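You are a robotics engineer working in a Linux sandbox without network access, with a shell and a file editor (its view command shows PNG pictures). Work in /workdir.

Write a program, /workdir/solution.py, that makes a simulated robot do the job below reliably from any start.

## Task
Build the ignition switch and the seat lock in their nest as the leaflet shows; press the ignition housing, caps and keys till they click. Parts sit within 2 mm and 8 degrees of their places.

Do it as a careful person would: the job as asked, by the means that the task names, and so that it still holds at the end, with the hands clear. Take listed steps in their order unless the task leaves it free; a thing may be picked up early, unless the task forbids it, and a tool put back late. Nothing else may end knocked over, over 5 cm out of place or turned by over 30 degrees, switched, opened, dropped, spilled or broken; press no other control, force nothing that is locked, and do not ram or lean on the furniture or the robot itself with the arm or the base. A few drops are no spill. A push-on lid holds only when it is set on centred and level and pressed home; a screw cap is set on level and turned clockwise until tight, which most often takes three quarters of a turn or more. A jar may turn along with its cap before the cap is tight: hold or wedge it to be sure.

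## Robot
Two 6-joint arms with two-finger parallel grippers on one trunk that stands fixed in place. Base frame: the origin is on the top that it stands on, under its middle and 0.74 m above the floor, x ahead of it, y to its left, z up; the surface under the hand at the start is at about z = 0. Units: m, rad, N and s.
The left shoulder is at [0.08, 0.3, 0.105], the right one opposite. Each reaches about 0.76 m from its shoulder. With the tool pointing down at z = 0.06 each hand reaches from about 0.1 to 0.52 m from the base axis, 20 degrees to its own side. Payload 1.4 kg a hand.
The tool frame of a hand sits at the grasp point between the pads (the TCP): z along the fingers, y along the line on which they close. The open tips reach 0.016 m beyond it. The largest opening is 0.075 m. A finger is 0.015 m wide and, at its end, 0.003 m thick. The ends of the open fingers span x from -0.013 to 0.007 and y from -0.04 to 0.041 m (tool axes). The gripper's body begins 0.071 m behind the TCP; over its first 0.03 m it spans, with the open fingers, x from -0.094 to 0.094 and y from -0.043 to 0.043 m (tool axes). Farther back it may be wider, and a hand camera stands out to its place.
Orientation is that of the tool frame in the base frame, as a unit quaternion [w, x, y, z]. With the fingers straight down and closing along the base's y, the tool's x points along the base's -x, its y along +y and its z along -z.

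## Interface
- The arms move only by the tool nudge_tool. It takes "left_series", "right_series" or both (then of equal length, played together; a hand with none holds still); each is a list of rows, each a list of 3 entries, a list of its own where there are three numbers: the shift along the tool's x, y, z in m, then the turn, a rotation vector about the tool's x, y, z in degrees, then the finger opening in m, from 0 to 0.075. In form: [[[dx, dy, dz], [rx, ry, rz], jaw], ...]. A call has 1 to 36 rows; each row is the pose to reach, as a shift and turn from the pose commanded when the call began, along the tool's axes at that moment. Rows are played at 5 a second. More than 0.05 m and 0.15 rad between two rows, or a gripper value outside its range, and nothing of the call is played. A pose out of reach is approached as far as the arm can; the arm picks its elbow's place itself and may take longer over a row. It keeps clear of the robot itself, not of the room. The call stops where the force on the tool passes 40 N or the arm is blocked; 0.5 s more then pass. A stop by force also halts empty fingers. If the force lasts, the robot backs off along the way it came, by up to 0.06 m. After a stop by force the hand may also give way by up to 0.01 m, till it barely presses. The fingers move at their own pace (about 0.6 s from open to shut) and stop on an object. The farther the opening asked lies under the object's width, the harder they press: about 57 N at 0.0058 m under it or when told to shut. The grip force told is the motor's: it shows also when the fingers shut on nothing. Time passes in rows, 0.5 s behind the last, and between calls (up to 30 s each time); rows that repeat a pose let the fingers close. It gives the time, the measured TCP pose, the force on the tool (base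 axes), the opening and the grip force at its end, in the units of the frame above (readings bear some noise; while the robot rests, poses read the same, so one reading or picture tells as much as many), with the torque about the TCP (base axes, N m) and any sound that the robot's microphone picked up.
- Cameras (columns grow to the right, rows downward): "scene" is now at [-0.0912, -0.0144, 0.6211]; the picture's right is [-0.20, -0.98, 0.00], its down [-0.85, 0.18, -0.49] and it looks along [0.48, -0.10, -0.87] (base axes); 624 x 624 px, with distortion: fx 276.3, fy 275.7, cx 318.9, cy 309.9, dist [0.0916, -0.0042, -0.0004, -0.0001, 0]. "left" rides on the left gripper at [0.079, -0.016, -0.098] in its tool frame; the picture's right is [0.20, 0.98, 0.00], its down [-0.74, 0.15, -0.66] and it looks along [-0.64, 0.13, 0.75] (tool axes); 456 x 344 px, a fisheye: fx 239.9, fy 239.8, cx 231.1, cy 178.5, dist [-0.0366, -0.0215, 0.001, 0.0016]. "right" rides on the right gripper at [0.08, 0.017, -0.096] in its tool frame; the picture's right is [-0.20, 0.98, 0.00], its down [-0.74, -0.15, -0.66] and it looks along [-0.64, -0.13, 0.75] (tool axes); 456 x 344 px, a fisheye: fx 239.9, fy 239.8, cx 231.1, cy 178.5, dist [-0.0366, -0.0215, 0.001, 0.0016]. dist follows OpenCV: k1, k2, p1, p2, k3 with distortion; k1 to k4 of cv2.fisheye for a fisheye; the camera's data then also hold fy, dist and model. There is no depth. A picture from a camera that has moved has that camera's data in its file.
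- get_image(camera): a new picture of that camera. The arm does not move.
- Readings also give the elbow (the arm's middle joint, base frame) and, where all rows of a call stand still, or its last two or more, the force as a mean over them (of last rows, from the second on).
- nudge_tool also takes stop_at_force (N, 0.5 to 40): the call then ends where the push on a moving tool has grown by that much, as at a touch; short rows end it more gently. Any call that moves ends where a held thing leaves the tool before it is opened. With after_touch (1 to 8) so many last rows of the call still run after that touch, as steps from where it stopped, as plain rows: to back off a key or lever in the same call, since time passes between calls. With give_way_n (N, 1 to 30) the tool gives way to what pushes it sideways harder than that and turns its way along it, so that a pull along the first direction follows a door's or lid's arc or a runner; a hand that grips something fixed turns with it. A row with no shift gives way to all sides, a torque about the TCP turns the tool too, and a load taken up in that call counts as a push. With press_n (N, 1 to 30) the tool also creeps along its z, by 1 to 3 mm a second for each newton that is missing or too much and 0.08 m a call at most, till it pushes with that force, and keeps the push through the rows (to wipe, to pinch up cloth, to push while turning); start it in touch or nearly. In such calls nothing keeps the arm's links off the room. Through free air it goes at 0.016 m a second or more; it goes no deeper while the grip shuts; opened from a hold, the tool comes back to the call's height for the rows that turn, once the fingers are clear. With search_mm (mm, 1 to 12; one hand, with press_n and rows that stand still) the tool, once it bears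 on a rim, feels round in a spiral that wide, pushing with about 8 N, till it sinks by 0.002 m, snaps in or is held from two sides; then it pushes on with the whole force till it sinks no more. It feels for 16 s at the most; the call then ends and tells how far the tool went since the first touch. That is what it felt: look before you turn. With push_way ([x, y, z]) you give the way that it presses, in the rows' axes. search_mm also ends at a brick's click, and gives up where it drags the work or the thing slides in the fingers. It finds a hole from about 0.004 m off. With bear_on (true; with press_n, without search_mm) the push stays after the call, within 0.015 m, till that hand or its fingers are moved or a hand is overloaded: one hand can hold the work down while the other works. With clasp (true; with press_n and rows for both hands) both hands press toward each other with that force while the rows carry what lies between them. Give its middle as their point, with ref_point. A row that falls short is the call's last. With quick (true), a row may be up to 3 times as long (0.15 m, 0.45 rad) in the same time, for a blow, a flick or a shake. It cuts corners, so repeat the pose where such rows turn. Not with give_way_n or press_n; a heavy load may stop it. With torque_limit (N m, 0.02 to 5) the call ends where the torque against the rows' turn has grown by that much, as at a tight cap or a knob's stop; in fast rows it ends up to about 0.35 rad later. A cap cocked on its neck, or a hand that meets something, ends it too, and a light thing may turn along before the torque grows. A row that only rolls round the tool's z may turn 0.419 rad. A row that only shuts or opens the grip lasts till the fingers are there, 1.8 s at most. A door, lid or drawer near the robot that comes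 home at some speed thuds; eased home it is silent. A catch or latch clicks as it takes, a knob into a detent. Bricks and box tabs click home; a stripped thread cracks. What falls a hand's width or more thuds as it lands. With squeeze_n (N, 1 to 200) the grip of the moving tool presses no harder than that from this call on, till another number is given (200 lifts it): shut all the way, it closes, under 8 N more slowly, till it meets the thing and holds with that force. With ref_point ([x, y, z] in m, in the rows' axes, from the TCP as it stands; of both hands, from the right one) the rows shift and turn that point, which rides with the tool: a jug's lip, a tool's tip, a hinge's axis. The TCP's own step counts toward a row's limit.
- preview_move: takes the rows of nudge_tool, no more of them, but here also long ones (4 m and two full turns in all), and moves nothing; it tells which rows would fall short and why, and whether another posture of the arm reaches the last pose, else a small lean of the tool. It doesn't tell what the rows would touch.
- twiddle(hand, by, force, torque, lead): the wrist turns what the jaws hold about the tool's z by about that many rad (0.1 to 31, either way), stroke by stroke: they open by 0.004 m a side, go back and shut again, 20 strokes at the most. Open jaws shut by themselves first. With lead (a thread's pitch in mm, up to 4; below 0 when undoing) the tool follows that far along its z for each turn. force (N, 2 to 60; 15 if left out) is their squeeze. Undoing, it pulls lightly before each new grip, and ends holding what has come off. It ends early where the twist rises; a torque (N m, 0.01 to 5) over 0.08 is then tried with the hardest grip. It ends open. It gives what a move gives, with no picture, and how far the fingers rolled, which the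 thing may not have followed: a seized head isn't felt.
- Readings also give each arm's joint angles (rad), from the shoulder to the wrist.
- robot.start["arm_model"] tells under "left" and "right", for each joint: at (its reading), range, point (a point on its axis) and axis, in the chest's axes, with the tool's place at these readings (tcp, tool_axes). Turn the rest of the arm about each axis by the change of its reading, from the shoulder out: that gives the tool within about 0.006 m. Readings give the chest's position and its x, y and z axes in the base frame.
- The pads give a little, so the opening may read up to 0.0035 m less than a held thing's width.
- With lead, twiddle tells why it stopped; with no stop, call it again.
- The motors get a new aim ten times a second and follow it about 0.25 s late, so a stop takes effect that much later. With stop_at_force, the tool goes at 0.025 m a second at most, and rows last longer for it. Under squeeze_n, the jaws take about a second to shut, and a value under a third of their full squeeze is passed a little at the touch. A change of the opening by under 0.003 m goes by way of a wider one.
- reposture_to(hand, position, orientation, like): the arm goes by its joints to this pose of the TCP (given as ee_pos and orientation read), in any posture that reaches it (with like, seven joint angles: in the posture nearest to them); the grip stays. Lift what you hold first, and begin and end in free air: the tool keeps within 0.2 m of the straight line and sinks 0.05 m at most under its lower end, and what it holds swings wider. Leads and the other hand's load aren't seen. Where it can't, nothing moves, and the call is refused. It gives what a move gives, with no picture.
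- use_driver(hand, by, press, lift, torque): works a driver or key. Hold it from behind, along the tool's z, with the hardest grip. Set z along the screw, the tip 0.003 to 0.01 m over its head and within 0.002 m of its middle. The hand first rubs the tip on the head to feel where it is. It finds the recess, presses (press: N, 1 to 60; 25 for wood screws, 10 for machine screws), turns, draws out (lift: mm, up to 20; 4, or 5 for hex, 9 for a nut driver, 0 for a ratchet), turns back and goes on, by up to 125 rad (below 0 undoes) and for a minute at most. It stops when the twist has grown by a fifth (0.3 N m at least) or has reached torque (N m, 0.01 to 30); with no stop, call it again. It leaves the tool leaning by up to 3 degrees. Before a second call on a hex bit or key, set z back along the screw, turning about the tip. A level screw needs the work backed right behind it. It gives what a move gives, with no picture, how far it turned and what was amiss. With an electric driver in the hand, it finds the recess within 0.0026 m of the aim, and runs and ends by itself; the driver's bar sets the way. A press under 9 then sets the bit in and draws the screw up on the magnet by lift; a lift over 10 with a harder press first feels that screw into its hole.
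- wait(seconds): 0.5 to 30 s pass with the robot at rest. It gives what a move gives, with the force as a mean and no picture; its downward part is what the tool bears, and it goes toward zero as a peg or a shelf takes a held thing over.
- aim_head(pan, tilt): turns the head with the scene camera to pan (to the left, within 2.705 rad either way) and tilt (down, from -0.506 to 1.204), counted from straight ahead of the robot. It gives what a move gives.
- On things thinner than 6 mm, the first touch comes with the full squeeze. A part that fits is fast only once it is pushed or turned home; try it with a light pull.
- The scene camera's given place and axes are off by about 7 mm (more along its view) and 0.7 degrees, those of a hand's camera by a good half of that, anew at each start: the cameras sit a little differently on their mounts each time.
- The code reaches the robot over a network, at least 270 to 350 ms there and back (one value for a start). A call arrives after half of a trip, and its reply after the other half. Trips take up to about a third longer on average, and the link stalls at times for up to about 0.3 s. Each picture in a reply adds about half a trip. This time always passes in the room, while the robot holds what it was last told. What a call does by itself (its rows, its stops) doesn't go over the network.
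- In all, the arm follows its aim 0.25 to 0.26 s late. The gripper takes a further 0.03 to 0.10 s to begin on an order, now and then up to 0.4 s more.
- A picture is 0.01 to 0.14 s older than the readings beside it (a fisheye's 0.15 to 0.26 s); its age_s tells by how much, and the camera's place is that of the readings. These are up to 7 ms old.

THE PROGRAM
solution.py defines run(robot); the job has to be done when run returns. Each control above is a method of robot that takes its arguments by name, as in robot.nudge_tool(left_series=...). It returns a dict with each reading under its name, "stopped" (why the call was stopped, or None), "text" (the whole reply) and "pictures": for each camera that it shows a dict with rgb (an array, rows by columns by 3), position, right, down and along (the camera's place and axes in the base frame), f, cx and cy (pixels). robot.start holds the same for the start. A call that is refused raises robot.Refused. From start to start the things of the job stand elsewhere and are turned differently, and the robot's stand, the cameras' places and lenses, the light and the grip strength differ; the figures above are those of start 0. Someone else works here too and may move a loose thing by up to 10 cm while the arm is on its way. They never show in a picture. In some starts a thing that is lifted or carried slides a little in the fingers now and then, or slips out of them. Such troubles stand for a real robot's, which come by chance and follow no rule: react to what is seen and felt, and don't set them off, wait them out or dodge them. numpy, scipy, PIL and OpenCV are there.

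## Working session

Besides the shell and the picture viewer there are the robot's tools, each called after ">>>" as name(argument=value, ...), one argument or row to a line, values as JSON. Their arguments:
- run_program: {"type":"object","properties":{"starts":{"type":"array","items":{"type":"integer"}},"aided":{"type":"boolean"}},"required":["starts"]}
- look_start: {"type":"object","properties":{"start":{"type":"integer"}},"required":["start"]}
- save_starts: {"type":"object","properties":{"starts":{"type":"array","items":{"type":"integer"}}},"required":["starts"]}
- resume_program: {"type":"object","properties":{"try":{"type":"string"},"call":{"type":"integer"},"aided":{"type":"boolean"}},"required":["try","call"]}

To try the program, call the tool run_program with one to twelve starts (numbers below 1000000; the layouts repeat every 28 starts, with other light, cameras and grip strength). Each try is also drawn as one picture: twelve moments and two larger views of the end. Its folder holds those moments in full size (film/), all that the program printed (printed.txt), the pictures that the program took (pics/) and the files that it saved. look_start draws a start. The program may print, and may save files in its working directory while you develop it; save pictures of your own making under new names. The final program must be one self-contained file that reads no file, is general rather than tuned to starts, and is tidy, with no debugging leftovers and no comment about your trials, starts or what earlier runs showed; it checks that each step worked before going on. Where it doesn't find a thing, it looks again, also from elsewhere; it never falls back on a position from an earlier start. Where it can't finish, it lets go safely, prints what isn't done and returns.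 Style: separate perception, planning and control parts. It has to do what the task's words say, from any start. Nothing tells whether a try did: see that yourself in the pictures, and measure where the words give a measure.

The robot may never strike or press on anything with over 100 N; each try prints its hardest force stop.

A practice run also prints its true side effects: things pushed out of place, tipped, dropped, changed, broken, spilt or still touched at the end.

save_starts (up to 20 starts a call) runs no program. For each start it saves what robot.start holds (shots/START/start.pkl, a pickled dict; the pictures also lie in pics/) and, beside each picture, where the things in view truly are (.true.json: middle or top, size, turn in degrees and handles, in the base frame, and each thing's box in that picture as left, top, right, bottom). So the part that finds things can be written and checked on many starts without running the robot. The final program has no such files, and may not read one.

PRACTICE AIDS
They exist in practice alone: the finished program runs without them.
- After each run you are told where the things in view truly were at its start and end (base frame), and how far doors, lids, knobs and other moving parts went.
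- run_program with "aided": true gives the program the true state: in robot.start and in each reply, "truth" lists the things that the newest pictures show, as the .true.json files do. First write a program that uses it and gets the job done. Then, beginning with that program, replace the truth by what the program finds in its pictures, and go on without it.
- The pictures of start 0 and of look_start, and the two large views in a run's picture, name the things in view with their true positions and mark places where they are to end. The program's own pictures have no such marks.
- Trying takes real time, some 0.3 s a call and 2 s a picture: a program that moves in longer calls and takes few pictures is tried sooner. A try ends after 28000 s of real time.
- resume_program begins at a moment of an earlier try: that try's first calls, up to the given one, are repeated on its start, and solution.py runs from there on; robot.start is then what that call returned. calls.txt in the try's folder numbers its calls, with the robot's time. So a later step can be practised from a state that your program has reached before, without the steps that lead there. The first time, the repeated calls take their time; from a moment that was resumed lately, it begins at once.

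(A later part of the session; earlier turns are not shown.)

```bash
cd /workdir; cat src/a_geometry.py src/b_shapes.py src/c_models.py
```

```text
"""Builds the scooter's ignition switch and seat lock in their nest.

Lengths are in metres (the drawings of the parts in millimetres), angles in radians.
A pose is a 4 x 4 matrix.  The world frame is that of the nest: its origin lies on the
table under the nest's middle, x points away from the robot and z up.
"""
from collections import namedtuple
from copy import copy
from functools import cache, partial
from itertools import product

import cv2
import numpy as np
from scipy.optimize import linear_sum_assignment
from scipy.spatial.transform import Rotation

MM = 1e-3
DEG = np.pi / 180
X, Y, Z = np.eye(3)
HANDS = ("left", "right")
WIDE_OPEN = 75 * MM


# ======================================================================== geometry

def skew(v):
    return np.array([[0, -v[2], v[1]], [v[2], 0, -v[0]], [-v[1], v[0], 0]])


def rotation(vector):
    return cv2.Rodrigues(np.asarray(vector, float))[0]


def rotvec(matrix):
    return cv2.Rodrigues(np.ascontiguousarray(matrix))[0].ravel()


def rotated(vectors, axis, angles):
    angles = np.asarray(angles)[..., None]
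    along = (vectors @ axis)[..., None] * axis
    return along + (vectors - along) * np.cos(angles) + np.cross(axis, vectors) * np.sin(angles)


def angle_about(axis, a, b):
    return np.arctan2(np.cross(a, b) @ axis, (a * b).sum(-1) - (a @ axis) * (b @ axis))


def frame(axes=np.eye(3), origin=(0, 0, 0)):
    pose = np.eye(4)
    pose[:3, :3], pose[:3, 3] = axes, origin
    return pose


def shift(x=0.0, y=0.0, z=0.0):
    return frame(origin=(x, y, z))


def turn(axis, angle):
    return frame(rotation(axis * angle))


def twist(step):
    """The pose for three shifts and a rotation vector."""
    return frame(rotation(step[3:]), step[:3])


def twist_about(pose, step):
    """The pose shifted, and turned about its own origin, along the outer frame's axes."""
    return frame(rotation(step[3:]) @ pose[:3, :3], pose[:3, 3] + step[:3])


def untwist(pose):
    return np.concatenate([pose[:3, 3], rotvec(pose[:3, :3])])


def inverse(pose):
    return frame(pose[:3, :3].T, -pose[:3, :3].T @ pose[:3, 3])


def adjoint(pose):
    """Carries a small twist from a frame's own axes into those that it is given in."""
    matrix = np.zeros((6, 6))
    matrix[:3, :3] = matrix[3:, 3:] = pose[:3, :3]
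    matrix[:3, 3:] = skew(pose[:3, 3]) @ pose[:3, :3]
    return matrix


def between(start, end, length, angle):
    """Poses along the straight way to the end, no farther apart than the length and the angle."""
    way = np.concatenate([end[:3, 3] - start[:3, 3], rotvec(end[:3, :3] @ start[:3, :3].T)])
    count = int(max(np.linalg.norm(way[:3]) / length, np.linalg.norm(way[3:]) / angle)) + 1
    return [twist_about(start, way * i / count) for i in range(1, count)] + [end]


def apply(pose, points):
    return points @ pose[:3, :3].T + pose[:3, 3]


def unit(vectors):
    return vectors / (np.linalg.norm(vectors, axis=-1, keepdims=True) + 1e-12)


def heading(vector):
    return np.arctan2(vector[1], vector[0])


def wrap(angle, period=2 * np.pi):
    return (angle + period / 2) % period - period / 2


def flat_distance(a, b):
    return np.hypot(a[0, 3] - b[0, 3], a[1, 3] - b[1, 3])


def tilt_of(pose):
    return np.arccos(np.clip(pose[2, 2], -1, 1))


# ======================================================================== perception: solid models

# Brightness and warmth of a material against the mat: on its sides, and facing up.
Paint = namedtuple("Paint", "side up")


class Cone:
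    """An upright cone frustum or cylinder; with cut, a hole of that form."""

    def __init__(self, paint, z0, z1, r0, r1=None, x=0, y=0, cut=False):
        r1 = r0 if r1 is None else r1
        self.paint, self.cut = paint, cut
        self.middle = np.array([x, y]) * MM
        self.ends = (z0 * MM, z1 * MM)
        self.slope = (r1 - r0) / (z1 - z0)
        self.radius = (r0 - self.slope * z0) * MM
        scale = 1 / np.hypot(1, self.slope)
        self.faces = [[0, 0, -self.slope * scale, scale, *self.middle], [0, 0, -1, 0, 0, 0], [0, 0, 1, 0, 0, 0]]
        around = np.arange(12) * np.pi / 6
        self.corners = MM * np.array([[x + r * np.cos(a), y + r * np.sin(a), z]
                                      for r, z in ((r0, z0), (r1, z1)) for a in around])

    def span(self, eye, rays):
        """Where the rays enter and leave, and through which faces."""
        dx, dy, dz = rays
        ox, oy = (float(v) for v in eye[:2] - self.middle)
        radius, growth = float(self.radius + self.slope * eye[2]), self.slope * dz
        a = dx * dx + dy * dy - growth * growth + 1e-9
        mid = (radius * growth - ox * dx - oy * dy) / a
        square = mid * mid - (ox * ox + oy * oy - radius * radius) / a
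        half = np.sqrt(np.abs(square))
        enter, leave = mid - half, np.where(square > 0, mid + half, -1)
        if self.slope:
            steep, widening = a < 0, growth > 0
            enter, leave = (np.where(steep, np.where(widening, mid + half, -9), enter),
                            np.where(steep, np.where(widening, 9, mid - half), leave))
        low, high = (float(z - eye[2]) / dz for z in self.ends)
        first, last = np.minimum(low, high), np.maximum(low, high)
        down = (dz < 0).view(np.int8)
        return (np.maximum(enter, first), np.minimum(leave, last),
                (first > enter) * (1 + down), (last < leave) * (2 - down))

    def contains(self, points):
        z = points[..., 2]
        off_axis = np.linalg.norm(points[..., :2] - self.middle, axis=-1)
        return (z > self.ends[0]) & (z < self.ends[1]) & (off_axis < self.radius + self.slope * z)


class Wedge:
    """The solid between two level rectangles, each (z, least x, most x, least y, most y)."""

    def __init__(self, paint, low, high, cut=False):
        self.paint, self.cut = paint, cut
        low, high = np.array(low) * MM, np.array(high) * MM
        slope = (high - low) / (high[0] - low[0])
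        planes = [[0, 0, -1, -low[0]], [0, 0, 1, high[0]]]
        for k, (axis, sign) in enumerate(product((X, Y), (-1, 1)), 1):
            planes.append(sign * np.append(axis - slope[k] * Z, low[k] - slope[k] * low[0]))
        self.planes = np.array(planes)
        self.faces = [[*unit(plane[:3]), 0, 0, 0] for plane in self.planes]
        self.corners = np.array([[x, y, s[0]] for s in (low, high) for x in s[1:3] for y in s[3:5]])

    def span(self, eye, rays):
        speed = self.planes[:, :3].astype(np.float32) @ rays + 1e-12
        reach = (self.planes[:, 3] - self.planes[:, :3] @ eye).astype(np.float32)[:, None] / speed
        enter, leave = np.where(speed < 0, reach, -9), np.where(speed > 0, reach, 9)
        faces = (leave.argmin(0) if self.cut else enter.argmax(0)).astype(np.int8)
        return enter.max(0), leave.min(0), faces, faces

    def contains(self, points):
        return (points @ self.planes[:, :3].T < self.planes[:, 3]).all(-1)

    def skin(self, spacing):
        """Points all over the faces, no farther apart than the spacing."""
        corners = self.corners.reshape(2, 2, 2, 3)
        counts = [int(np.linalg.norm(np.diff(corners, axis=k), axis=-1).max() / spacing) + 2 for k in range(3)]
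        shares = [np.linspace([1, 0], [0, 1], count) for count in counts]
        inner = np.pad(np.ones(np.array(counts) - 2, bool), 1)
        return np.einsum("ai,bj,ck,ijkd->abcd", *shares, corners)[~inner]


def block(paint, z0, z1, half_x, half_y, x=0, y=0, cut=False):
    sides = (x - half_x, x + half_x, y - half_y, y + half_y)
    return Wedge(paint, (z0, *sides), (z1, *sides), cut)


class Shape:
    """A union of solids, less those that are cuts."""

    def __init__(self, solids):
        self.solids = solids
        self.cut = np.array([s.cut for s in solids])
        self.first_face = np.cumsum([0] + [len(s.faces) for s in solids])
        self.faces = np.array([f for s in solids for f in s.faces], np.float32)
        self.faces[:, :4] *= np.array([1 - 2 * s.cut for s in solids for _ in s.faces])[:, None]
        self.paints = np.array([s.paint for s in solids for _ in s.faces], np.float32)
        self.hulls = [s.corners for s in solids if not s.cut]
        self.corners = np.vstack(self.hulls)
        self.low, self.high = self.corners.min(0), self.corners.max(0)
        self.middle = (self.low + self.high) / 2
        self.bounds = Wedge(None, *([z / MM, *np.c_[self.low, self.high][:2].ravel() / MM * 1.05]
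                                    for z in (self.low[2], self.high[2])))

    def contains(self, points):
        """Whether the points lie in the shape or in one of its holes."""
        return np.any([s.contains(points) for s in self.solids if not s.cut], axis=0)

    def cast(self, eye, rays):
        """For rays (3 x n) from the eye: the distance to the first face, and its number or -1."""
        depth, face = np.full(rays.shape[1], 9, np.float32), np.full(rays.shape[1], -1)
        enter, leave = self.bounds.span(eye, rays)[:2]
        near = np.flatnonzero(enter < leave)
        rays = np.ascontiguousarray(rays[:, near])
        enter, leave, face_in, face_out = (np.array(v) for v in zip(*(s.span(eye, rays) for s in self.solids)))
        cut = self.cut[:, None]
        hits = np.where(cut, leave, enter)
        behind = hits[:, None] + np.float32(2e-6)
        inside = (behind > enter) & (behind < leave)
        real = (enter < leave) & (hits > 0) & inside[:, ~self.cut].any(1) & ~inside[:, self.cut].any(1)
        solid, ray = np.where(real, hits, 9).argmin(0), np.arange(len(near))
        met = real[solid, ray]
        depth[near[met]] = hits[solid, ray][met]
        face[near[met]] = (self.first_face[solid] + np.where(cut, face_out, face_in)[solid, ray])[met]
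        return depth, face

    def render(self, pose, eye, rays):
        """Depth, face numbers and expected tones along a grid of rays, all given in the world."""
        eye = apply(inverse(pose), eye)
        local = pose[:3, :3].T.astype(np.float32) @ rays.reshape(-1, 3).T + 1e-9
        depth, face = self.cast(eye, local)
        met = np.flatnonzero(face >= 0)
        faces, ray = self.faces[face[met]], local[:, met].T
        normal = faces[:, :3].copy()
        normal[:, :2] += faces[:, 3:4] * unit(eye[:2] + ray[:, :2] * depth[met, None] - faces[:, 4:])
        mirrored = ray - 2 * (ray * normal).sum(1, keepdims=True) * normal
        sky = np.clip(0.5 + 1.5 * mirrored @ pose[2, :3], 0, 1)[:, None]
        tones = np.zeros((len(face), 2), np.float32)
        tones[met] = self.paints[face[met], 0] * (1 - sky) + self.paints[face[met], 1] * sky
        grid = rays.shape[:-1]
        return depth.reshape(grid), face.reshape(grid), tones.reshape(*grid, 2)


Body = namedtuple("Body", "shape pose")


def hulls_of(bodies):
    """The corners of all convex pieces of the bodies, in the world."""
    return [apply(body.pose, hull) for body in bodies for hull in body.shape.hulls]


def grown(hull, margin):
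    """The corners of a convex piece with a margin all round."""
    ball = margin * unit(np.array([v for v in product((-1, 0, 1), repeat=3) if any(v)], float))
    return (np.asarray(hull)[:, None] + ball).reshape(-1, 3)


BLACK = Paint((-0.21, 0.0), (-0.23, 0.0))
HOLLOW = Paint((-0.24, -0.04), (-0.27, -0.05))
FINGER = Paint((-0.38, 0.0), (-0.41, 0.07))
SLATE = Paint((-0.23, 0.0), (-0.15, 0.09))
CREAM = Paint((0.03, 0.34), (0.41, 0.83))
POCKET = Paint((0.0, 0.3), (-0.13, 0.12))
LABEL = Paint((0.13, 0.44), (0.14, 0.51))
SLOT = Paint((-0.04, 0.22), (0.01, 0.29))
STEEL = Paint((0.0, 0.1), (0.2, 0.35))
ZINC = Paint((0.0, 0.04), (0.1, 0.19))
BORE = Paint((-0.15, 0.0), (-0.2, -0.03))
GLINT = Paint((-0.08, 0.05), (0.28, 0.3))
CHROME = Paint((-0.06, 0.0), (0.02, 0.25))
GREASED = Paint((-0.17, 0.0), (-0.05, 0.34))
BLUE = Paint((-0.15, -0.44), (-0.08, -0.2))


def finger_shape(opening):
    """Both fingers in the tool's frame."""
    # z, the back and the front along x, the inner and the outer face along y
    sections = [(-66, -50, 7.4, 3.1, 24), (-47.3, -47.2, 7.4, 3.1, 21.9), (-7, -23.7, 7, 0.3, 6.4), (16, -4.7, 7, 0, 3)]
    solids = []
    for side in (1, -1):
        levels = [(z, back, front, *sorted(side * (opening / MM / 2 + y) for y in faces))
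                  for z, back, front, *faces in sections]
        solids += [Wedge(FINGER, a, b) for a, b in zip(levels, levels[1:])]
    return Shape(solids)


def nest_shape():
    return Shape([
        block(SLATE, 0, 6.1, 42.2, 88.2), block(CREAM, 6.1, 12, 30, 70),
        block(LABEL, 6.1, 6.25, 4.9, 23.4, x=-36.1, y=32), block(LABEL, 6.1, 6.25, 4.9, 17.2, x=-36.1, y=-42),
        Cone(POCKET, 6.15, 12.01, 15.5, y=32, cut=True), block(POCKET, 6.15, 12.01, 12.3, 6.6, x=-12.3, y=32, cut=True),
        Cone(POCKET, 6.15, 12.01, 11.5, y=-42, cut=True), block(POCKET, 6.15, 12.01, 8.8, 4.6, x=8.8, y=-42, cut=True),
        Cone(STEEL, 12, 29.7, 2.3, y=10), Cone(STEEL, 12, 29.7, 2.3, y=54)])


def rack_solids(height):
    return [block(SLATE, 0, 3, 17.2, 53.1), block(CREAM, 3, height, 17.1, 38.2)]


def bevelled(paint, edge, z0, z1, radius, bevel):
    """A cylinder whose upper edge is broken."""
    return [Cone(paint, z0, z1 - bevel, radius), Cone(edge, z1 - bevel, z1 - 0.02, radius, radius - bevel),
            Cone(paint, z1 - 1, z1, radius - bevel - 0.02)]


def housing_solids(radius, shoulder, neck):
    return bevelled(ZINC, GLINT, 0, shoulder, radius, 0.8) + bevelled(ZINC, GLINT, shoulder, 29, neck, 0.7) + [
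        Cone(BORE, 2, 29, 7, cut=True), Cone(GLINT, 27.5, 29.01, 7, 7.75, cut=True)]


def ear_solids(z0, z1, reach, radius, hole):
    return [block(ZINC, z0, z1 - 0.01, radius, reach)] + [
        solid for y in (-reach, reach)
        for solid in (Cone(ZINC, z0, z1, radius, y=y), Cone(HOLLOW, z0 - 0.1, z1 + 0.1, hole, y=y, cut=True))]


def cap_solids(paint, edge, radius, height, hole):
    return bevelled(paint, edge, 0, height, radius, 0.9) + [
        Cone(HOLLOW, -0.1, height - 3, radius - 2.6, cut=True), Cone(paint, height - 3.1, height, hole, cut=True),
        Cone(edge, height - 0.5, height + 0.01, hole, hole + 0.5, cut=True)]


def key_solids(y=0, foot=0):
    # z, half the width, half the thickness
    blade = (0, 0.8, 1), (4, 3.5, 1), (28.4, 3.5, 1)
    bow = (28.4, 8.2, 2.5), (32.3, 11.1, 2.8), (48.5, 11.1, 2.8), (50.6, 8.6, 2.5)
    solids = []
    for paint, sections in ((STEEL, blade), (BLACK, bow)):
        levels = [(foot + z, -wide, wide, y - thick, y + thick) for z, wide, thick in sections]
        solids += [Wedge(paint, a, b) for a, b in zip(levels, levels[1:])]
    return solids


# Each part stands on z = 0 round its own z axis, and is turned as it is to sit in the nest.
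SHAPES = {
    "nest": nest_shape(),
    "key holder": Shape(rack_solids(33.5) + [block(POCKET, 6, 34, 4.3, 1.3, y=y, cut=True) for y in (-21, 21)]),
    "full key holder": Shape(rack_solids(33.5) + key_solids(-21, 5.7) + key_solids(21, 5.7)),
    "barrel stand": Shape(rack_solids(18.6) + [Cone(POCKET, 3, 19, 6.9, y=y, cut=True) for y in (-21, 21)]),
    "contact block": Shape([Cone(BLACK, 0, 14, 15), block(BLACK, 0, 14.05, 12, 6, x=-12),
                            Cone(CREAM, 14, 19, 10), block(SLOT, 15.5, 20, 2.2, 4.3, cut=True)]),
    "ignition housing": Shape(housing_solids(14.05, 22, 10.7) + ear_solids(0, 5, 22, 7.3, 3.35)),
    "seat housing": Shape(housing_solids(11, 23, 9.25) + ear_solids(9.4, 11.9, 15.4, 5.35, 2.6)
                          + [block(ZINC, 0, 12.2, 4.5, 4, x=12.5)]),
    "barrel": Shape([block(GREASED, 0, 3, 1.5, 4), Cone(GREASED, 3, 29.4, 6.2), Cone(BLUE, 29.4, 32.4, 7.5),
                     Cone(GREASED, 32.4, 34, 6.7), block(HOLLOW, 28, 35, 4, 1.27, cut=True)]),
    "black cap": Shape(cap_solids(BLACK, BLACK, 14.1, 16, 5.85)),
    "silver cap": Shape(cap_solids(CHROME, GLINT, 12.1, 15, 5.45)),
    "key": Shape(key_solids()),
    "leaflet": Shape([block(LABEL, 0, 13.5 * step, 97 - 3.9 * step, 212, x=90 + 3.9 * step) for step in range(1, 21)]),
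    "gripper": Shape([block(FINGER, -101, -71, 47, 65, x=-47), block(FINGER, -125, -71, 50, 43, x=50),
                      block(FINGER, -250, -101, 45, 45, x=-44)]),
}
```

```bash
cd /workdir; cat src/d_vision.py src/e_kinematics.py
```

```text
# ======================================================================== perception: pictures

def blur(image, sigma):
    return cv2.GaussianBlur(image, (0, 0), sigma).reshape(image.shape)


def sample(image, pixels):
    return cv2.remap(image, pixels.astype(np.float32), None, cv2.INTER_LINEAR)


class View:
    """One picture: its lens, its camera's pose, and its colours as tones against the mat."""

    GLARE = 1.8         # highlights are cut off at this multiple of the mat's colour
    HAND_ROWS = 262     # the gripper's body fills a hand camera's picture below this row

    def __init__(self, picture):
        u, _, vt = np.linalg.svd(np.array([picture["right"], picture["down"], picture["along"]]).T)
        self.pose = frame(u @ vt, picture["position"])
        self.focal = np.array([picture["f"], picture["fy"]])
        self.centre = np.array([picture["cx"], picture["cy"]])
        self.rgb = np.asarray(picture["rgb"], np.float32)
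        self.valid = np.ones(self.rgb.shape[:2], np.float32)
        k, angle = picture["dist"], np.linspace(0, 1.15, 600)
        if picture["model"] == "fisheye":
            radius = angle * np.polyval([k[3], k[2], k[1], k[0], 1], angle ** 2)
            self.valid[self.rgb.max(2) < 3] = 0
            self.valid[self.HAND_ROWS:] = 0
        else:
            angle = angle[angle < 1.0]
            radius = np.tan(angle) * np.polyval([k[4], k[1], k[0], 1], np.tan(angle) ** 2)
        self.lens = angle, radius
        self.fingers, self.robot = [], []
        self.mat = self._mat_colour()
        light = np.minimum(self.rgb / self.mat, self.GLARE) ** 2
        self.tones = np.dstack([(light.mean(2) - 1) / 2, light[..., 0] - light[..., 2]]).astype(np.float32)

    def _mat_colour(self):
        colours = self.rgb[::4, ::4][self.valid[::4, ::4] > 0]
        blueness = (colours[:, 2] - colours[:, 0]) / (colours.sum(1) + 60)
        return np.median(colours[blueness > np.percentile(blueness, 95) - 0.03], axis=0)

    @property
    def eye(self):
        return self.pose[:3, 3]

    def pixels(self, points):
        seen = apply(inverse(self.pose), points)
        off_axis = np.hypot(seen[..., 0], seen[..., 1]) + 1e-12
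        radius = np.interp(np.arctan2(off_axis, seen[..., 2]), *self.lens, right=3)
        return seen[..., :2] * (radius / off_axis)[..., None] * self.focal + self.centre

    def rays(self, pixels):
        flat = (pixels - self.centre) / self.focal
        radius = np.hypot(flat[..., 0], flat[..., 1]) + 1e-12
        angle = np.interp(radius, *self.lens[::-1])
        seen = np.concatenate([flat * (np.sin(angle) / radius)[..., None], np.cos(angle)[..., None]], -1)
        return seen @ self.pose[:3, :3].T

    def on_level(self, pixels, height):
        rays = self.rays(pixels)
        return self.eye + rays * (height - self.eye[2]) / np.minimum(rays[..., 2:], -1e-3)

    def size_of(self, body):
        """How many pixels across the body appears."""
        return np.ptp(self.pixels(apply(body.pose, body.shape.corners)), axis=0).max()

    def shows(self, point, border=0):
        u, v = self.pixels(point)
        rows, columns = self.valid.shape
        return border <= u < columns - border and border <= v < rows - border and self.valid[int(v), int(u)] > 0


class Patch:
    """The part of a view round some points, on a grid of the given step."""

    def __init__(self, view, points, margin, step, hiding=(), depth=9):
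        pixels = view.pixels(points)
        size = np.array(view.valid.shape[::-1])
        self.low = np.clip(pixels.min(0) - margin, -20, size - 10)
        self.step, self.view = step, view
        high = np.clip(pixels.max(0) + margin, self.low + 12 * step, size + 20)
        self.grid = np.dstack(np.meshgrid(*(np.arange(a, b, step) for a, b in zip(self.low, high))))
        self.rays = view.rays(self.grid).astype(np.float32)
        self.tones = sample(blur(view.tones, 0.45 * step) if step > 1.2 else view.tones, self.grid)
        valid = sample(view.valid, self.grid) > 0.99
        for body in hiding:
            valid &= body.shape.render(body.pose, view.eye, self.rays)[0] >= depth
        self.valid = cv2.erode(valid.astype(np.float32), np.ones((2 * int(np.ceil(2 / step)) + 1,) * 2))

    def detail(self, image, sigma):
        """The image less its surroundings, judged from the valid pixels alone."""
        valid = self.valid[..., None]
        return (image - blur(image * valid, sigma) / (blur(valid, sigma) + 1e-3)) * valid


Match = namedtuple("Match", "score pose")


def best_match(view, shape, poses, reach, hiding=(), across=28):
    """Slides a rendering of each pose over the view by up to reach pixels; the best one.

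    The score is 1 for a perfect likeness.  The pose is moved sideways as seen from the camera.
    """
    points = np.vstack([apply(pose, shape.corners) for pose in poses])
    step = max(0.8, view.size_of(Body(shape, poses[0])) / across)
    model = Patch(view, points, 5 * step, step)
    model.valid[:] = 1
    slack = int(np.ceil(reach / step))
    seen = Patch(view, points, (5 + slack) * step, step, hiding)
    actual = seen.detail(blur(seen.tones, 0.6), 4)
    if any(a < m for a, m in zip(actual.shape, model.tones.shape)):
        return Match(-1, poses[0])
    power = (actual ** 2).sum(2)
    best = Match(-1, poses[0])
    for pose in poses:
        _, face, tones = shape.render(pose, view.eye, model.rays)
        support = cv2.dilate((face >= 0).astype(np.float32), np.ones((5, 5)))
        expected = model.detail(blur(tones, np.hypot(0.6, 0.8 / step)), 4) * support[..., None]
        energy = (expected ** 2).sum(2)
        shared, found, visible = (cv2.matchTemplate(a, b, cv2.TM_CCORR)
                                  for a, b in ((actual, expected), (power, support), (seen.valid, energy)))
        score = 2 * shared / (found + visible + 0.2 * (energy.sum() - visible) + 1e-6)
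        _, top, _, where = cv2.minMaxLoc(score)
        if top > best.score:
            middle = apply(pose, shape.middle)
            ray = view.rays(view.pixels(middle) + seen.low - model.low + np.array(where) * step)
            moved = view.eye + ray * np.linalg.norm(middle - view.eye) - middle
            best = Match(top, frame(origin=moved) @ pose)
    return best


Fit = namedtuple("Fit", "pose information likeness visible")


class Fitter:
    """Fits a shape's pose to a patch, in front of known bodies; each face's tone may differ from its paint."""

    SHARPNESS = 0.8         # blur of the lens, in pixels
    SURROUND = 3.0          # tones are compared with their surroundings over so many grid steps
    PAINT_SPREAD = 0.2
    SHEEN = 0.4             # how much a tone may vary across its face, against the paint's spread
    NOISE = 0.02
    CORRELATION = 12        # so many neighbouring pixels count as one reading

    def __init__(self, patch, backdrop=()):
        self.patch = patch
        self.sigma = np.hypot(0.6, self.SHARPNESS / patch.step)
        self.actual = patch.detail(blur(patch.tones, 0.6), self.SURROUND)
        along_u, along_v = np.gradient(patch.rays, axis=1), np.gradient(patch.rays, axis=0)
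        area = (np.cross(along_u, along_v) * patch.rays).sum(2, keepdims=True) + 1e-12
        self.dual = np.cross(along_v, patch.rays) / area, np.cross(patch.rays, along_u) / area
        size = patch.valid.shape
        self.far_depth, self.far_face = np.full(size, 9, np.float32), np.full(size, -1)
        self.far_tones = np.zeros((*size, 2), np.float32)
        for number, body in enumerate(backdrop, 1):
            depth, face, tones = body.shape.render(body.pose, patch.view.eye, patch.rays)
            nearer = depth < self.far_depth
            self.far_depth[nearer], self.far_tones[nearer] = depth[nearer], tones[nearer]
            self.far_face[nearer] = face[nearer] + 200 * number

    def _layers(self, face):
        """For each face that matters its mask, and for the larger ones two ramps across it."""
        counts = np.bincount(face[self.used] + 1, minlength=2)[1:]
        self.faces = np.argsort(-counts)[:min(30, max(1, (counts >= 3).sum()))]
        masks = (face[..., None] == self.faces).astype(np.float32)
        layers, large = [masks], masks[..., :max(1, min(12, (counts >= 30).sum()))]
        for ramp in np.indices(face.shape, np.float32)[..., None]:
            area = large.sum((0, 1)) + 1e-6
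            ramp = (ramp - (ramp * large).sum((0, 1)) / area) * large
            layers.append(ramp * self.SHEEN / np.sqrt((ramp ** 2).sum((0, 1)) / area + 1))
        return np.dstack(layers)

    def explain(self, shape, pose):
        """Renders the shape and chooses the faces' tones; keeps what the pose step needs."""
        patch = self.patch
        depth, face, tones = shape.render(pose, patch.view.eye, patch.rays)
        self.body = (face >= 0) & (depth < self.far_depth + 0.3 * MM)
        self.depth = np.where(self.body, depth, 9).astype(np.float32)
        self.used = cv2.dilate(self.body.astype(np.float32), np.ones((5, 5))) * patch.valid > 0
        tones = np.where(self.body[..., None], tones, self.far_tones)
        layers = blur(np.dstack([tones, self._layers(np.where(self.body, face, self.far_face))]), self.sigma)
        detail = patch.detail(layers, self.SURROUND)[self.used]
        actual, self.basis = self.actual[self.used], detail[:, 2:]
        stiffness = np.eye(self.basis.shape[1]) * self.CORRELATION * (self.NOISE / self.PAINT_SPREAD) ** 2
        self.weight = np.ones(len(actual), np.float32)
        for _ in range(2):
            self.inverse = np.linalg.inv((self.basis.T * self.weight) @ self.basis + stiffness)
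            self.repaint = self.inverse @ ((self.basis.T * self.weight) @ (actual - detail[:, :2]))
            self.residual = actual - detail[:, :2] - self.basis @ self.repaint
            error = (self.residual ** 2).sum(1)
            self.noise = np.median(np.append(error, 0)) + self.NOISE ** 2 / 4
            self.weight = 1 / (1 + error / (9 * self.noise))
        self.image = (layers[..., :2] + layers[..., 2:] @ self.repaint).astype(np.float32)
        behind = self.far_tones + (self.far_face[..., None] == self.faces) @ self.repaint[:len(self.faces)]
        self.behind = blur(behind.astype(np.float32), self.sigma)
        bare = ((actual - patch.detail(self.behind, self.SURROUND)[self.used]) ** 2).sum()
        self.explained = bare - error.sum()
        self.likeness = self.explained / (bare + 1e-6)

    def gain(self, shape, pose):
        """The share of all the patch's detail that the shape explains, less the cost of repainting it."""
        self.explain(shape, pose)
        repainting = (self.repaint ** 2).sum() * self.CORRELATION * (self.NOISE / self.PAINT_SPREAD) ** 2
        return (self.explained - repainting) / ((self.actual ** 2).sum() + 1e-6)

    def slopes(self, pose):
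        """How the used pixels change with a twist of the pose in its own axes."""
        patch = self.patch
        depth = cv2.erode(self.depth, np.ones((5, 5)))[..., None]
        free = 1 - blur(self.body.astype(np.float32), self.sigma)[..., None]
        pull = sum((np.gradient(self.image, axis=axis) - free * np.gradient(self.behind, axis=axis))[..., None]
                   * (dual / depth)[:, :, None] for axis, dual in zip((1, 0), self.dual)) @ pose[:3, :3]
        points = apply(inverse(pose), patch.view.eye + patch.rays * np.minimum(depth, 1))
        slopes = -np.concatenate([pull, np.cross(points[:, :, None], pull)], -1)
        slopes = slopes.reshape(*depth.shape[:2], 12).astype(np.float32)
        return patch.detail(slopes, self.SURROUND)[self.used].reshape(-1, 2, 6)

    def normal_equations(self, slopes):
        matrix, vector = 0, 0
        for channel in range(2):
            weighted = slopes[:, channel].T.astype(float) * self.weight
            coupling = weighted @ self.basis
            matrix += weighted @ slopes[:, channel] - coupling @ self.inverse @ coupling.T
            vector += weighted @ self.residual[:, channel]
        scale = 1 / (self.noise * self.CORRELATION)
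        return matrix * scale, vector * scale


def fit_pose(view, shape, pose, spread, hiding=(), backdrop=(), start=None, across=(30, 70), misfit=np.zeros((6, 6))):
    """Refines a pose that is known to within spread (six numbers, or a covariance, in its own axes).

    The misfit is the covariance of the error that remains in any picture because the shape is not exact.
    """
    prior = np.linalg.inv(spread if np.ndim(spread) == 2 else np.diag(np.square(spread)))
    found = pose if start is None else start
    for size in across:
        step = max(0.6, view.size_of(Body(shape, found)) / size)
        fitter = Fitter(Patch(view, apply(found, shape.corners), 7 * step, step, hiding), backdrop)
        for _ in range(4):
            fitter.explain(shape, found)
            matrix, vector = fitter.normal_equations(fitter.slopes(found))
            trust = np.linalg.inv(np.eye(6) + matrix @ misfit)
            matrix, vector = trust @ matrix, trust @ vector
            change = np.linalg.solve(matrix + prior, vector - prior @ untwist(inverse(pose) @ found))
            found = found @ twist(change)
            if change @ (matrix + prior) @ change < 0.5:
                break
    visible = (fitter.body * fitter.patch.valid).sum() / (fitter.body.sum() + 1)
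    return Fit(found, matrix, fitter.likeness, visible)


# ======================================================================== perception: the arms' true poses

def read_pose(reply, hand):
    w, x, y, z = reply[f"{hand}_orientation"]
    return frame(Rotation.from_quat([x, y, z, w]).as_matrix(), reply[f"{hand}_ee_pos"])


class Chain:
    """An arm's kinematics as the robot reckons them, in the base frame."""

    # Rough masses of the links (kg), each taken to lie midway to the next joint.
    MASSES = np.array([0.1, 1.4, 1.0, 0.45, 0.4, 0.8])
    HAND = np.vstack([solid.skin(35 * MM) for solid in SHAPES["gripper"].solids + finger_shape(WIDE_OPEN).solids])

    def __init__(self, start, hand):
        model = start["arm_model"][hand]
        chest = frame(np.array(start["chest axes"]).T, start["chest position"])
        self.hand = hand
        self.real = [i for i, axis in enumerate(model["axis"]) if any(axis)]
        self.rest = np.array(model["at"])[self.real]
        self.low, self.high = np.array(model["range"])[self.real].T
        self.axes = unit(np.array(model["axis"])[self.real]) @ chest[:3, :3].T
        self.points = apply(chest, np.array(model["point"])[self.real])
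        self.screws = [np.pad(skew(axis) @ shift(*-point)[:3], ((0, 1), (0, 0))) for axis, point in zip(self.axes, self.points)]
        self.tool = chest @ frame(rotation(rotvec(np.array(model["tool_axes"]).T)), model["tcp"])

    def forward(self, joints):
        """The tool's pose, and the joints' places and axes."""
        axes, origin = np.eye(3), np.zeros(3)
        places, directions = np.empty((6, 3)), np.empty((6, 3))
        for i, (axis, point, angle) in enumerate(zip(self.axes, self.points, joints - self.rest)):
            places[i], directions[i] = axes @ point + origin, axes @ axis
            axes = axes @ rotation(axis * angle)
            origin = places[i] - axes @ point
        return frame(axes, origin) @ self.tool, places, directions

    def pose(self, joints):
        """The tool's pose, for one set of joint angles or many."""
        pose = np.eye(4)
        for screw, angle in zip(self.screws, (joints - self.rest).T[..., None, None]):
            pose = pose @ (np.eye(4) + np.sin(angle) * screw + (1 - np.cos(angle)) * screw @ screw)
        return pose @ self.tool

    def jacobian(self, joints):
        """The tool's pose, and its speed and spin for each joint."""
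        pose, places, directions = self.forward(joints)
        return pose, np.vstack([np.cross(directions, pose[:3, 3] - places).T, directions.T])

    def solve(self, poses):
        """The joint angles, elbow up, for one pose or many; NaN out of reach.  Limits are not looked at."""
        swivel, pitch, _, _, sideways, roll = self.axes
        foot, shoulder, elbow, wrist, pivot, hand = self.points
        centre = hand + roll * (roll @ (pivot - hand))
        motion = poses @ inverse(self.tool)
        goal, goal_roll, goal_side = (motion[..., :3, :3] @ v for v in (centre, roll, sideways))
        goal = goal + motion[..., :3, 3] - foot
        first = angle_about(swivel, centre - foot, goal)
        goal, goal_roll, goal_side = (rotated(v, swivel, -first) for v in (goal, goal_roll, goal_side))
        total = angle_about(pitch, np.cross(pitch, roll), np.cross(pitch, goal_roll))
        span = goal + foot - shoulder - rotated(centre - wrist, pitch, total)
        upper, lower = elbow - shoulder, wrist - elbow
        a, b = np.linalg.norm(upper), np.linalg.norm(lower)
        cosine = ((span ** 2).sum(-1) - a * a - b * b) / (2 * a * b)
        third = np.arccos(np.where(np.abs(cosine) <= 1, cosine, np.nan)) - angle_about(pitch, upper, lower)
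        second = angle_about(pitch, upper + rotated(lower, pitch, third), span)
        fifth = angle_about(sideways, roll, rotated(goal_roll, pitch, -total))
        sixth = angle_about(roll, sideways, rotated(rotated(goal_side, pitch, -total), sideways, -fifth))
        middle = (self.low + self.high) / 2
        return middle + wrap(self.rest + np.stack([first, second, third, total - second - third, fifth, sixth], -1) - middle)

    def read(self, reply):
        """The joint angles, sharpened by the finer reading of the tool's place."""
        joints = np.array(reply[f"{self.hand}_joint angles"])[self.real]
        pose, jacobian = self.jacobian(joints)
        lever = jacobian[:3]
        miss = np.array(reply[f"{self.hand}_ee_pos"]) - pose[:3, 3]
        return joints + lever.T @ np.linalg.solve(lever @ lever.T + 0.06 * np.eye(3), miss)

    def clearance(self, joints):
        """How far the hand stays from the upper arm, for many sets of joint angles."""
        shoulder, upper = self.points[1], self.points[2] - self.points[1]
        poses = self.pose(np.where(np.arange(6) < 2, self.rest, joints))
        points = self.HAND @ np.swapaxes(poses[:, :3, :3], 1, 2) + poses[:, None, :3, 3] - shoulder
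        along = np.clip(points @ upper / (upper @ upper), 0, 1)
        return np.linalg.norm(points - along[..., None] * upper, axis=2).min(1)

    def hulls(self, joints, margin):
        """Convex pieces that enclose the arm and its open hand, with a margin in millimetres."""
        pose, (foot, shoulder, elbow, wrist, _, hand), _ = self.forward(joints)
        links = ((foot, shoulder, 45), (shoulder, elbow, 40), (elbow, wrist, 70), (wrist, hand, 45))
        parts = hulls_of([Body(SHAPES["gripper"], pose), Body(finger_shape(WIDE_OPEN), pose)])
        return [grown([a, b], (radius + margin) * MM) for a, b, radius in links] + [grown(hull, margin * MM) for hull in parts]

    def load(self, joints):
        """The torque of the arm's own weight on each joint."""
        pose, places, directions = self.forward(joints)
        middles = (places + np.vstack([places[1:], pose[:3, 3]])) / 2
        borne = np.triu(np.ones((6, 6))) * self.MASSES
        levers = borne @ middles - borne.sum(1)[:, None] * places
        return -9.81 * (directions[:, 0] * levers[:, 1] - directions[:, 1] * levers[:, 0])


# Joint readings, and the side (-1 to 1) on which each joint's play was last taken up.
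Stance = namedtuple("Stance", "hand joints sides")
Sighting = namedtuple("Sighting", "stance load landmark seen weight")


class Calibration:
    """Learns from the hand cameras where the tools truly are in the world.

    The unknowns are the robot's pose in the world, each arm's errors, and the poses of
    the things sighted on the table.  All sightings are adjusted together.
    """

    # name: (expected values, their spreads)
    ARM_ERRORS = {
        "foot": (np.zeros(6), np.repeat([3 * MM, 0.009], 3)),
        "offset": (np.zeros(6), np.array([0.012, 0.012, 0.012, 0.04, 0.04, 0.04])),
        "sag": (np.array([0, 0, 0, 7, 7, 0]) * 1e-3, np.array([1, 1, 1, 4, 4, 1]) * 1e-3),
        "play": (np.array([-2.3, -0.2, 0, -0.35, -1, -0.7]) * 1e-3, np.array([1, 0.3, 0.3, 1, 1, 1]) * 1e-3),
        "gain": (np.zeros(6), np.full(6, 0.006)),
        "mount": (np.zeros(6), np.repeat([4 * MM, 0.004], 3)),
    }
    STAND_SPREAD = np.array([20 * MM, 20 * MM, 6 * MM, 0.006, 0.006, 0.02])
    JITTER = np.repeat([0.2 * MM, 0.001], 3)     # what the model leaves unexplained in a tool's pose
    MID_JOINTS = np.array([0.8, 0.5, 1.3, 1.2, 1.57, 0])

    def __init__(self, chains, mounts, stand):
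        self.chains, self.mounts, self.stand = chains, mounts, stand
        blocks = [(np.zeros(6), self.STAND_SPREAD)] + list(self.ARM_ERRORS.values()) * 2
        self.expected, self.spread = (np.concatenate(column) for column in zip(*blocks))
        self.values = self.expected.copy()
        self.covariance = np.diag(self.spread ** 2)
        size = 6 * len(self.ARM_ERRORS)
        self.slots = {hand: slice(6 + i * size, 6 + (i + 1) * size) for i, hand in enumerate(HANDS)}
        self.landmarks = []
        self.sightings = []

    def errors(self, hand):
        return dict(zip(self.ARM_ERRORS, self.values[self.slots[hand]].reshape(-1, 6)))

    def footing(self, hand):
        """The pose of the base frame in the world, as it holds for this arm."""
        foot = frame(origin=self.chains[hand].points[0])
        return twist(self.values[:6]) @ self.stand @ foot @ twist(self.errors(hand)["foot"]) @ inverse(foot)

    def joint_errors(self, stance, load=None):
        errors = self.errors(stance.hand)
        load = self.chains[stance.hand].load(stance.joints) if load is None else load
        return (errors["offset"] + errors["sag"] * load + errors["play"] * stance.sides
                + errors["gain"] * (stance.joints - self.MID_JOINTS))

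    def tool(self, stance):
        return self.footing(stance.hand) @ self.chains[stance.hand].pose(stance.joints + self.joint_errors(stance))

    def mount(self, hand):
        return twist(self.errors(hand)["mount"]) @ self.mounts[hand]

    def place(self, view):
        """Gives a hand camera's view the pose that now holds for it."""
        view.tool = self.tool(view.stance)
        view.pose = view.tool @ self.mount(view.stance.hand)
        view.fingers = [Body(finger_shape(view.opening), view.tool)]
        return view

    def joints_for(self, poses, stance):
        """The readings at which the tool truly has these poses, its joints' play lying as in the stance."""
        true = self.chains[stance.hand].solve(inverse(self.footing(stance.hand)) @ poses)
        if true.ndim == 1 and np.isfinite(true).all():
            stance = stance._replace(joints=true - self.joint_errors(stance))
        return true - self.joint_errors(stance)

    def add_landmark(self, pose, spread):
        """A thing that stands still on the table; its number."""
        self.landmarks.append((pose, slice(len(self.values), len(self.values) + 6)))
        self.values, self.expected = np.append(self.values, np.zeros(6)), np.append(self.expected, np.zeros(6))
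        self.spread = np.append(self.spread, spread)
        self.covariance = np.pad(self.covariance, (0, 6))
        self.covariance[-6:, -6:] = np.diag(np.square(spread))
        return len(self.landmarks) - 1

    def landmark(self, number):
        pose, slot = self.landmarks[number]
        return twist_about(pose, self.values[slot])

    def _predict(self, stance, load, landmark):
        """A thing's pose as the camera should see it (the fingers' for no landmark), with its slopes."""
        hand, slopes = stance.hand, np.zeros((6, len(self.values)))
        if landmark is None:
            slopes[:, self.slots[hand]][:, -6:] = -np.eye(6)
            return inverse(self.mount(hand)), slopes, np.zeros((6, 6))
        chain, footing, thing = self.chains[hand], self.footing(hand), self.landmark(landmark)
        tool, places, directions = chain.forward(stance.joints + self.joint_errors(stance, load))
        back = inverse(thing) @ footing
        screws = adjoint(back) @ np.vstack([np.cross(places, directions).T, directions.T])
        by_tool = adjoint(back @ tool)
        slopes[:, :6] = -adjoint(inverse(thing))
        slopes[:, self.slots[hand]] = -np.hstack([
            adjoint(back @ frame(origin=chain.points[0])), screws, screws * load, screws * stance.sides,
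            screws * (stance.joints - self.MID_JOINTS), by_tool])
        slopes[:, self.landmarks[landmark][1]] = adjoint(frame(thing[:3, :3].T))
        return inverse(back @ tool @ self.mount(hand)), slopes, by_tool * self.JITTER ** 2 @ by_tool.T

    def doubt(self, stance, landmark):
        """The covariance of a thing's pose, in its own axes, as seen from this stance."""
        _, slopes, jitter = self._predict(stance, self.chains[stance.hand].load(stance.joints), landmark)
        return slopes @ self.covariance @ slopes.T + jitter

    def add_sighting(self, stance, landmark, seen, covariance):
        """Takes in a thing's pose in the camera's frame, with the covariance in the thing's own axes."""
        load = self.chains[stance.hand].load(stance.joints)
        weight = np.linalg.inv(covariance + self._predict(stance, load, landmark)[2])
        self.sightings.append(Sighting(stance, load, landmark, seen, weight))
        for _ in range(6):
            if self._adjust() < 1:
                break

    def _adjust(self):
        matrix = np.diag(self.spread ** -2)
        vector = (self.expected - self.values) / self.spread ** 2
        for sighting in self.sightings:
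            predicted, slopes, _ = self._predict(sighting.stance, sighting.load, sighting.landmark)
            miss = untwist(inverse(predicted) @ sighting.seen)
            pull = slopes.T @ sighting.weight
            if sighting is not self.sightings[-1]:
                pull /= 1 + max(0, miss @ sighting.weight @ miss - 12) / 12
            matrix += pull @ slopes
            vector += pull @ miss
        self.covariance = np.linalg.inv(matrix)
        step = self.covariance @ vector
        self.values += step
        return step @ vector


def mounting(calibration, margin=0):
    """Convex pieces that enclose the head's pole and the arms' feet, with a margin in millimetres."""
    solids = [Cone(None, 0, 35, 54 + margin), block(None, 0, 95, 38, 38)]
    for chain in calibration.chains.values():
        x, y, _ = chain.points[0] / MM
        solids += [block(None, 0, 12, 38 + margin, 102 + margin, x, y), Cone(None, 0, 150, 48 + margin, x=x, y=y)]
    pole = grown([(0, 0, 0.08), (-0.15, 0, 0.55)], (22 + 2 * margin) * MM)
    return [apply(calibration.stand, hull) for hull in [pole] + [solid.corners for solid in solids]]
```

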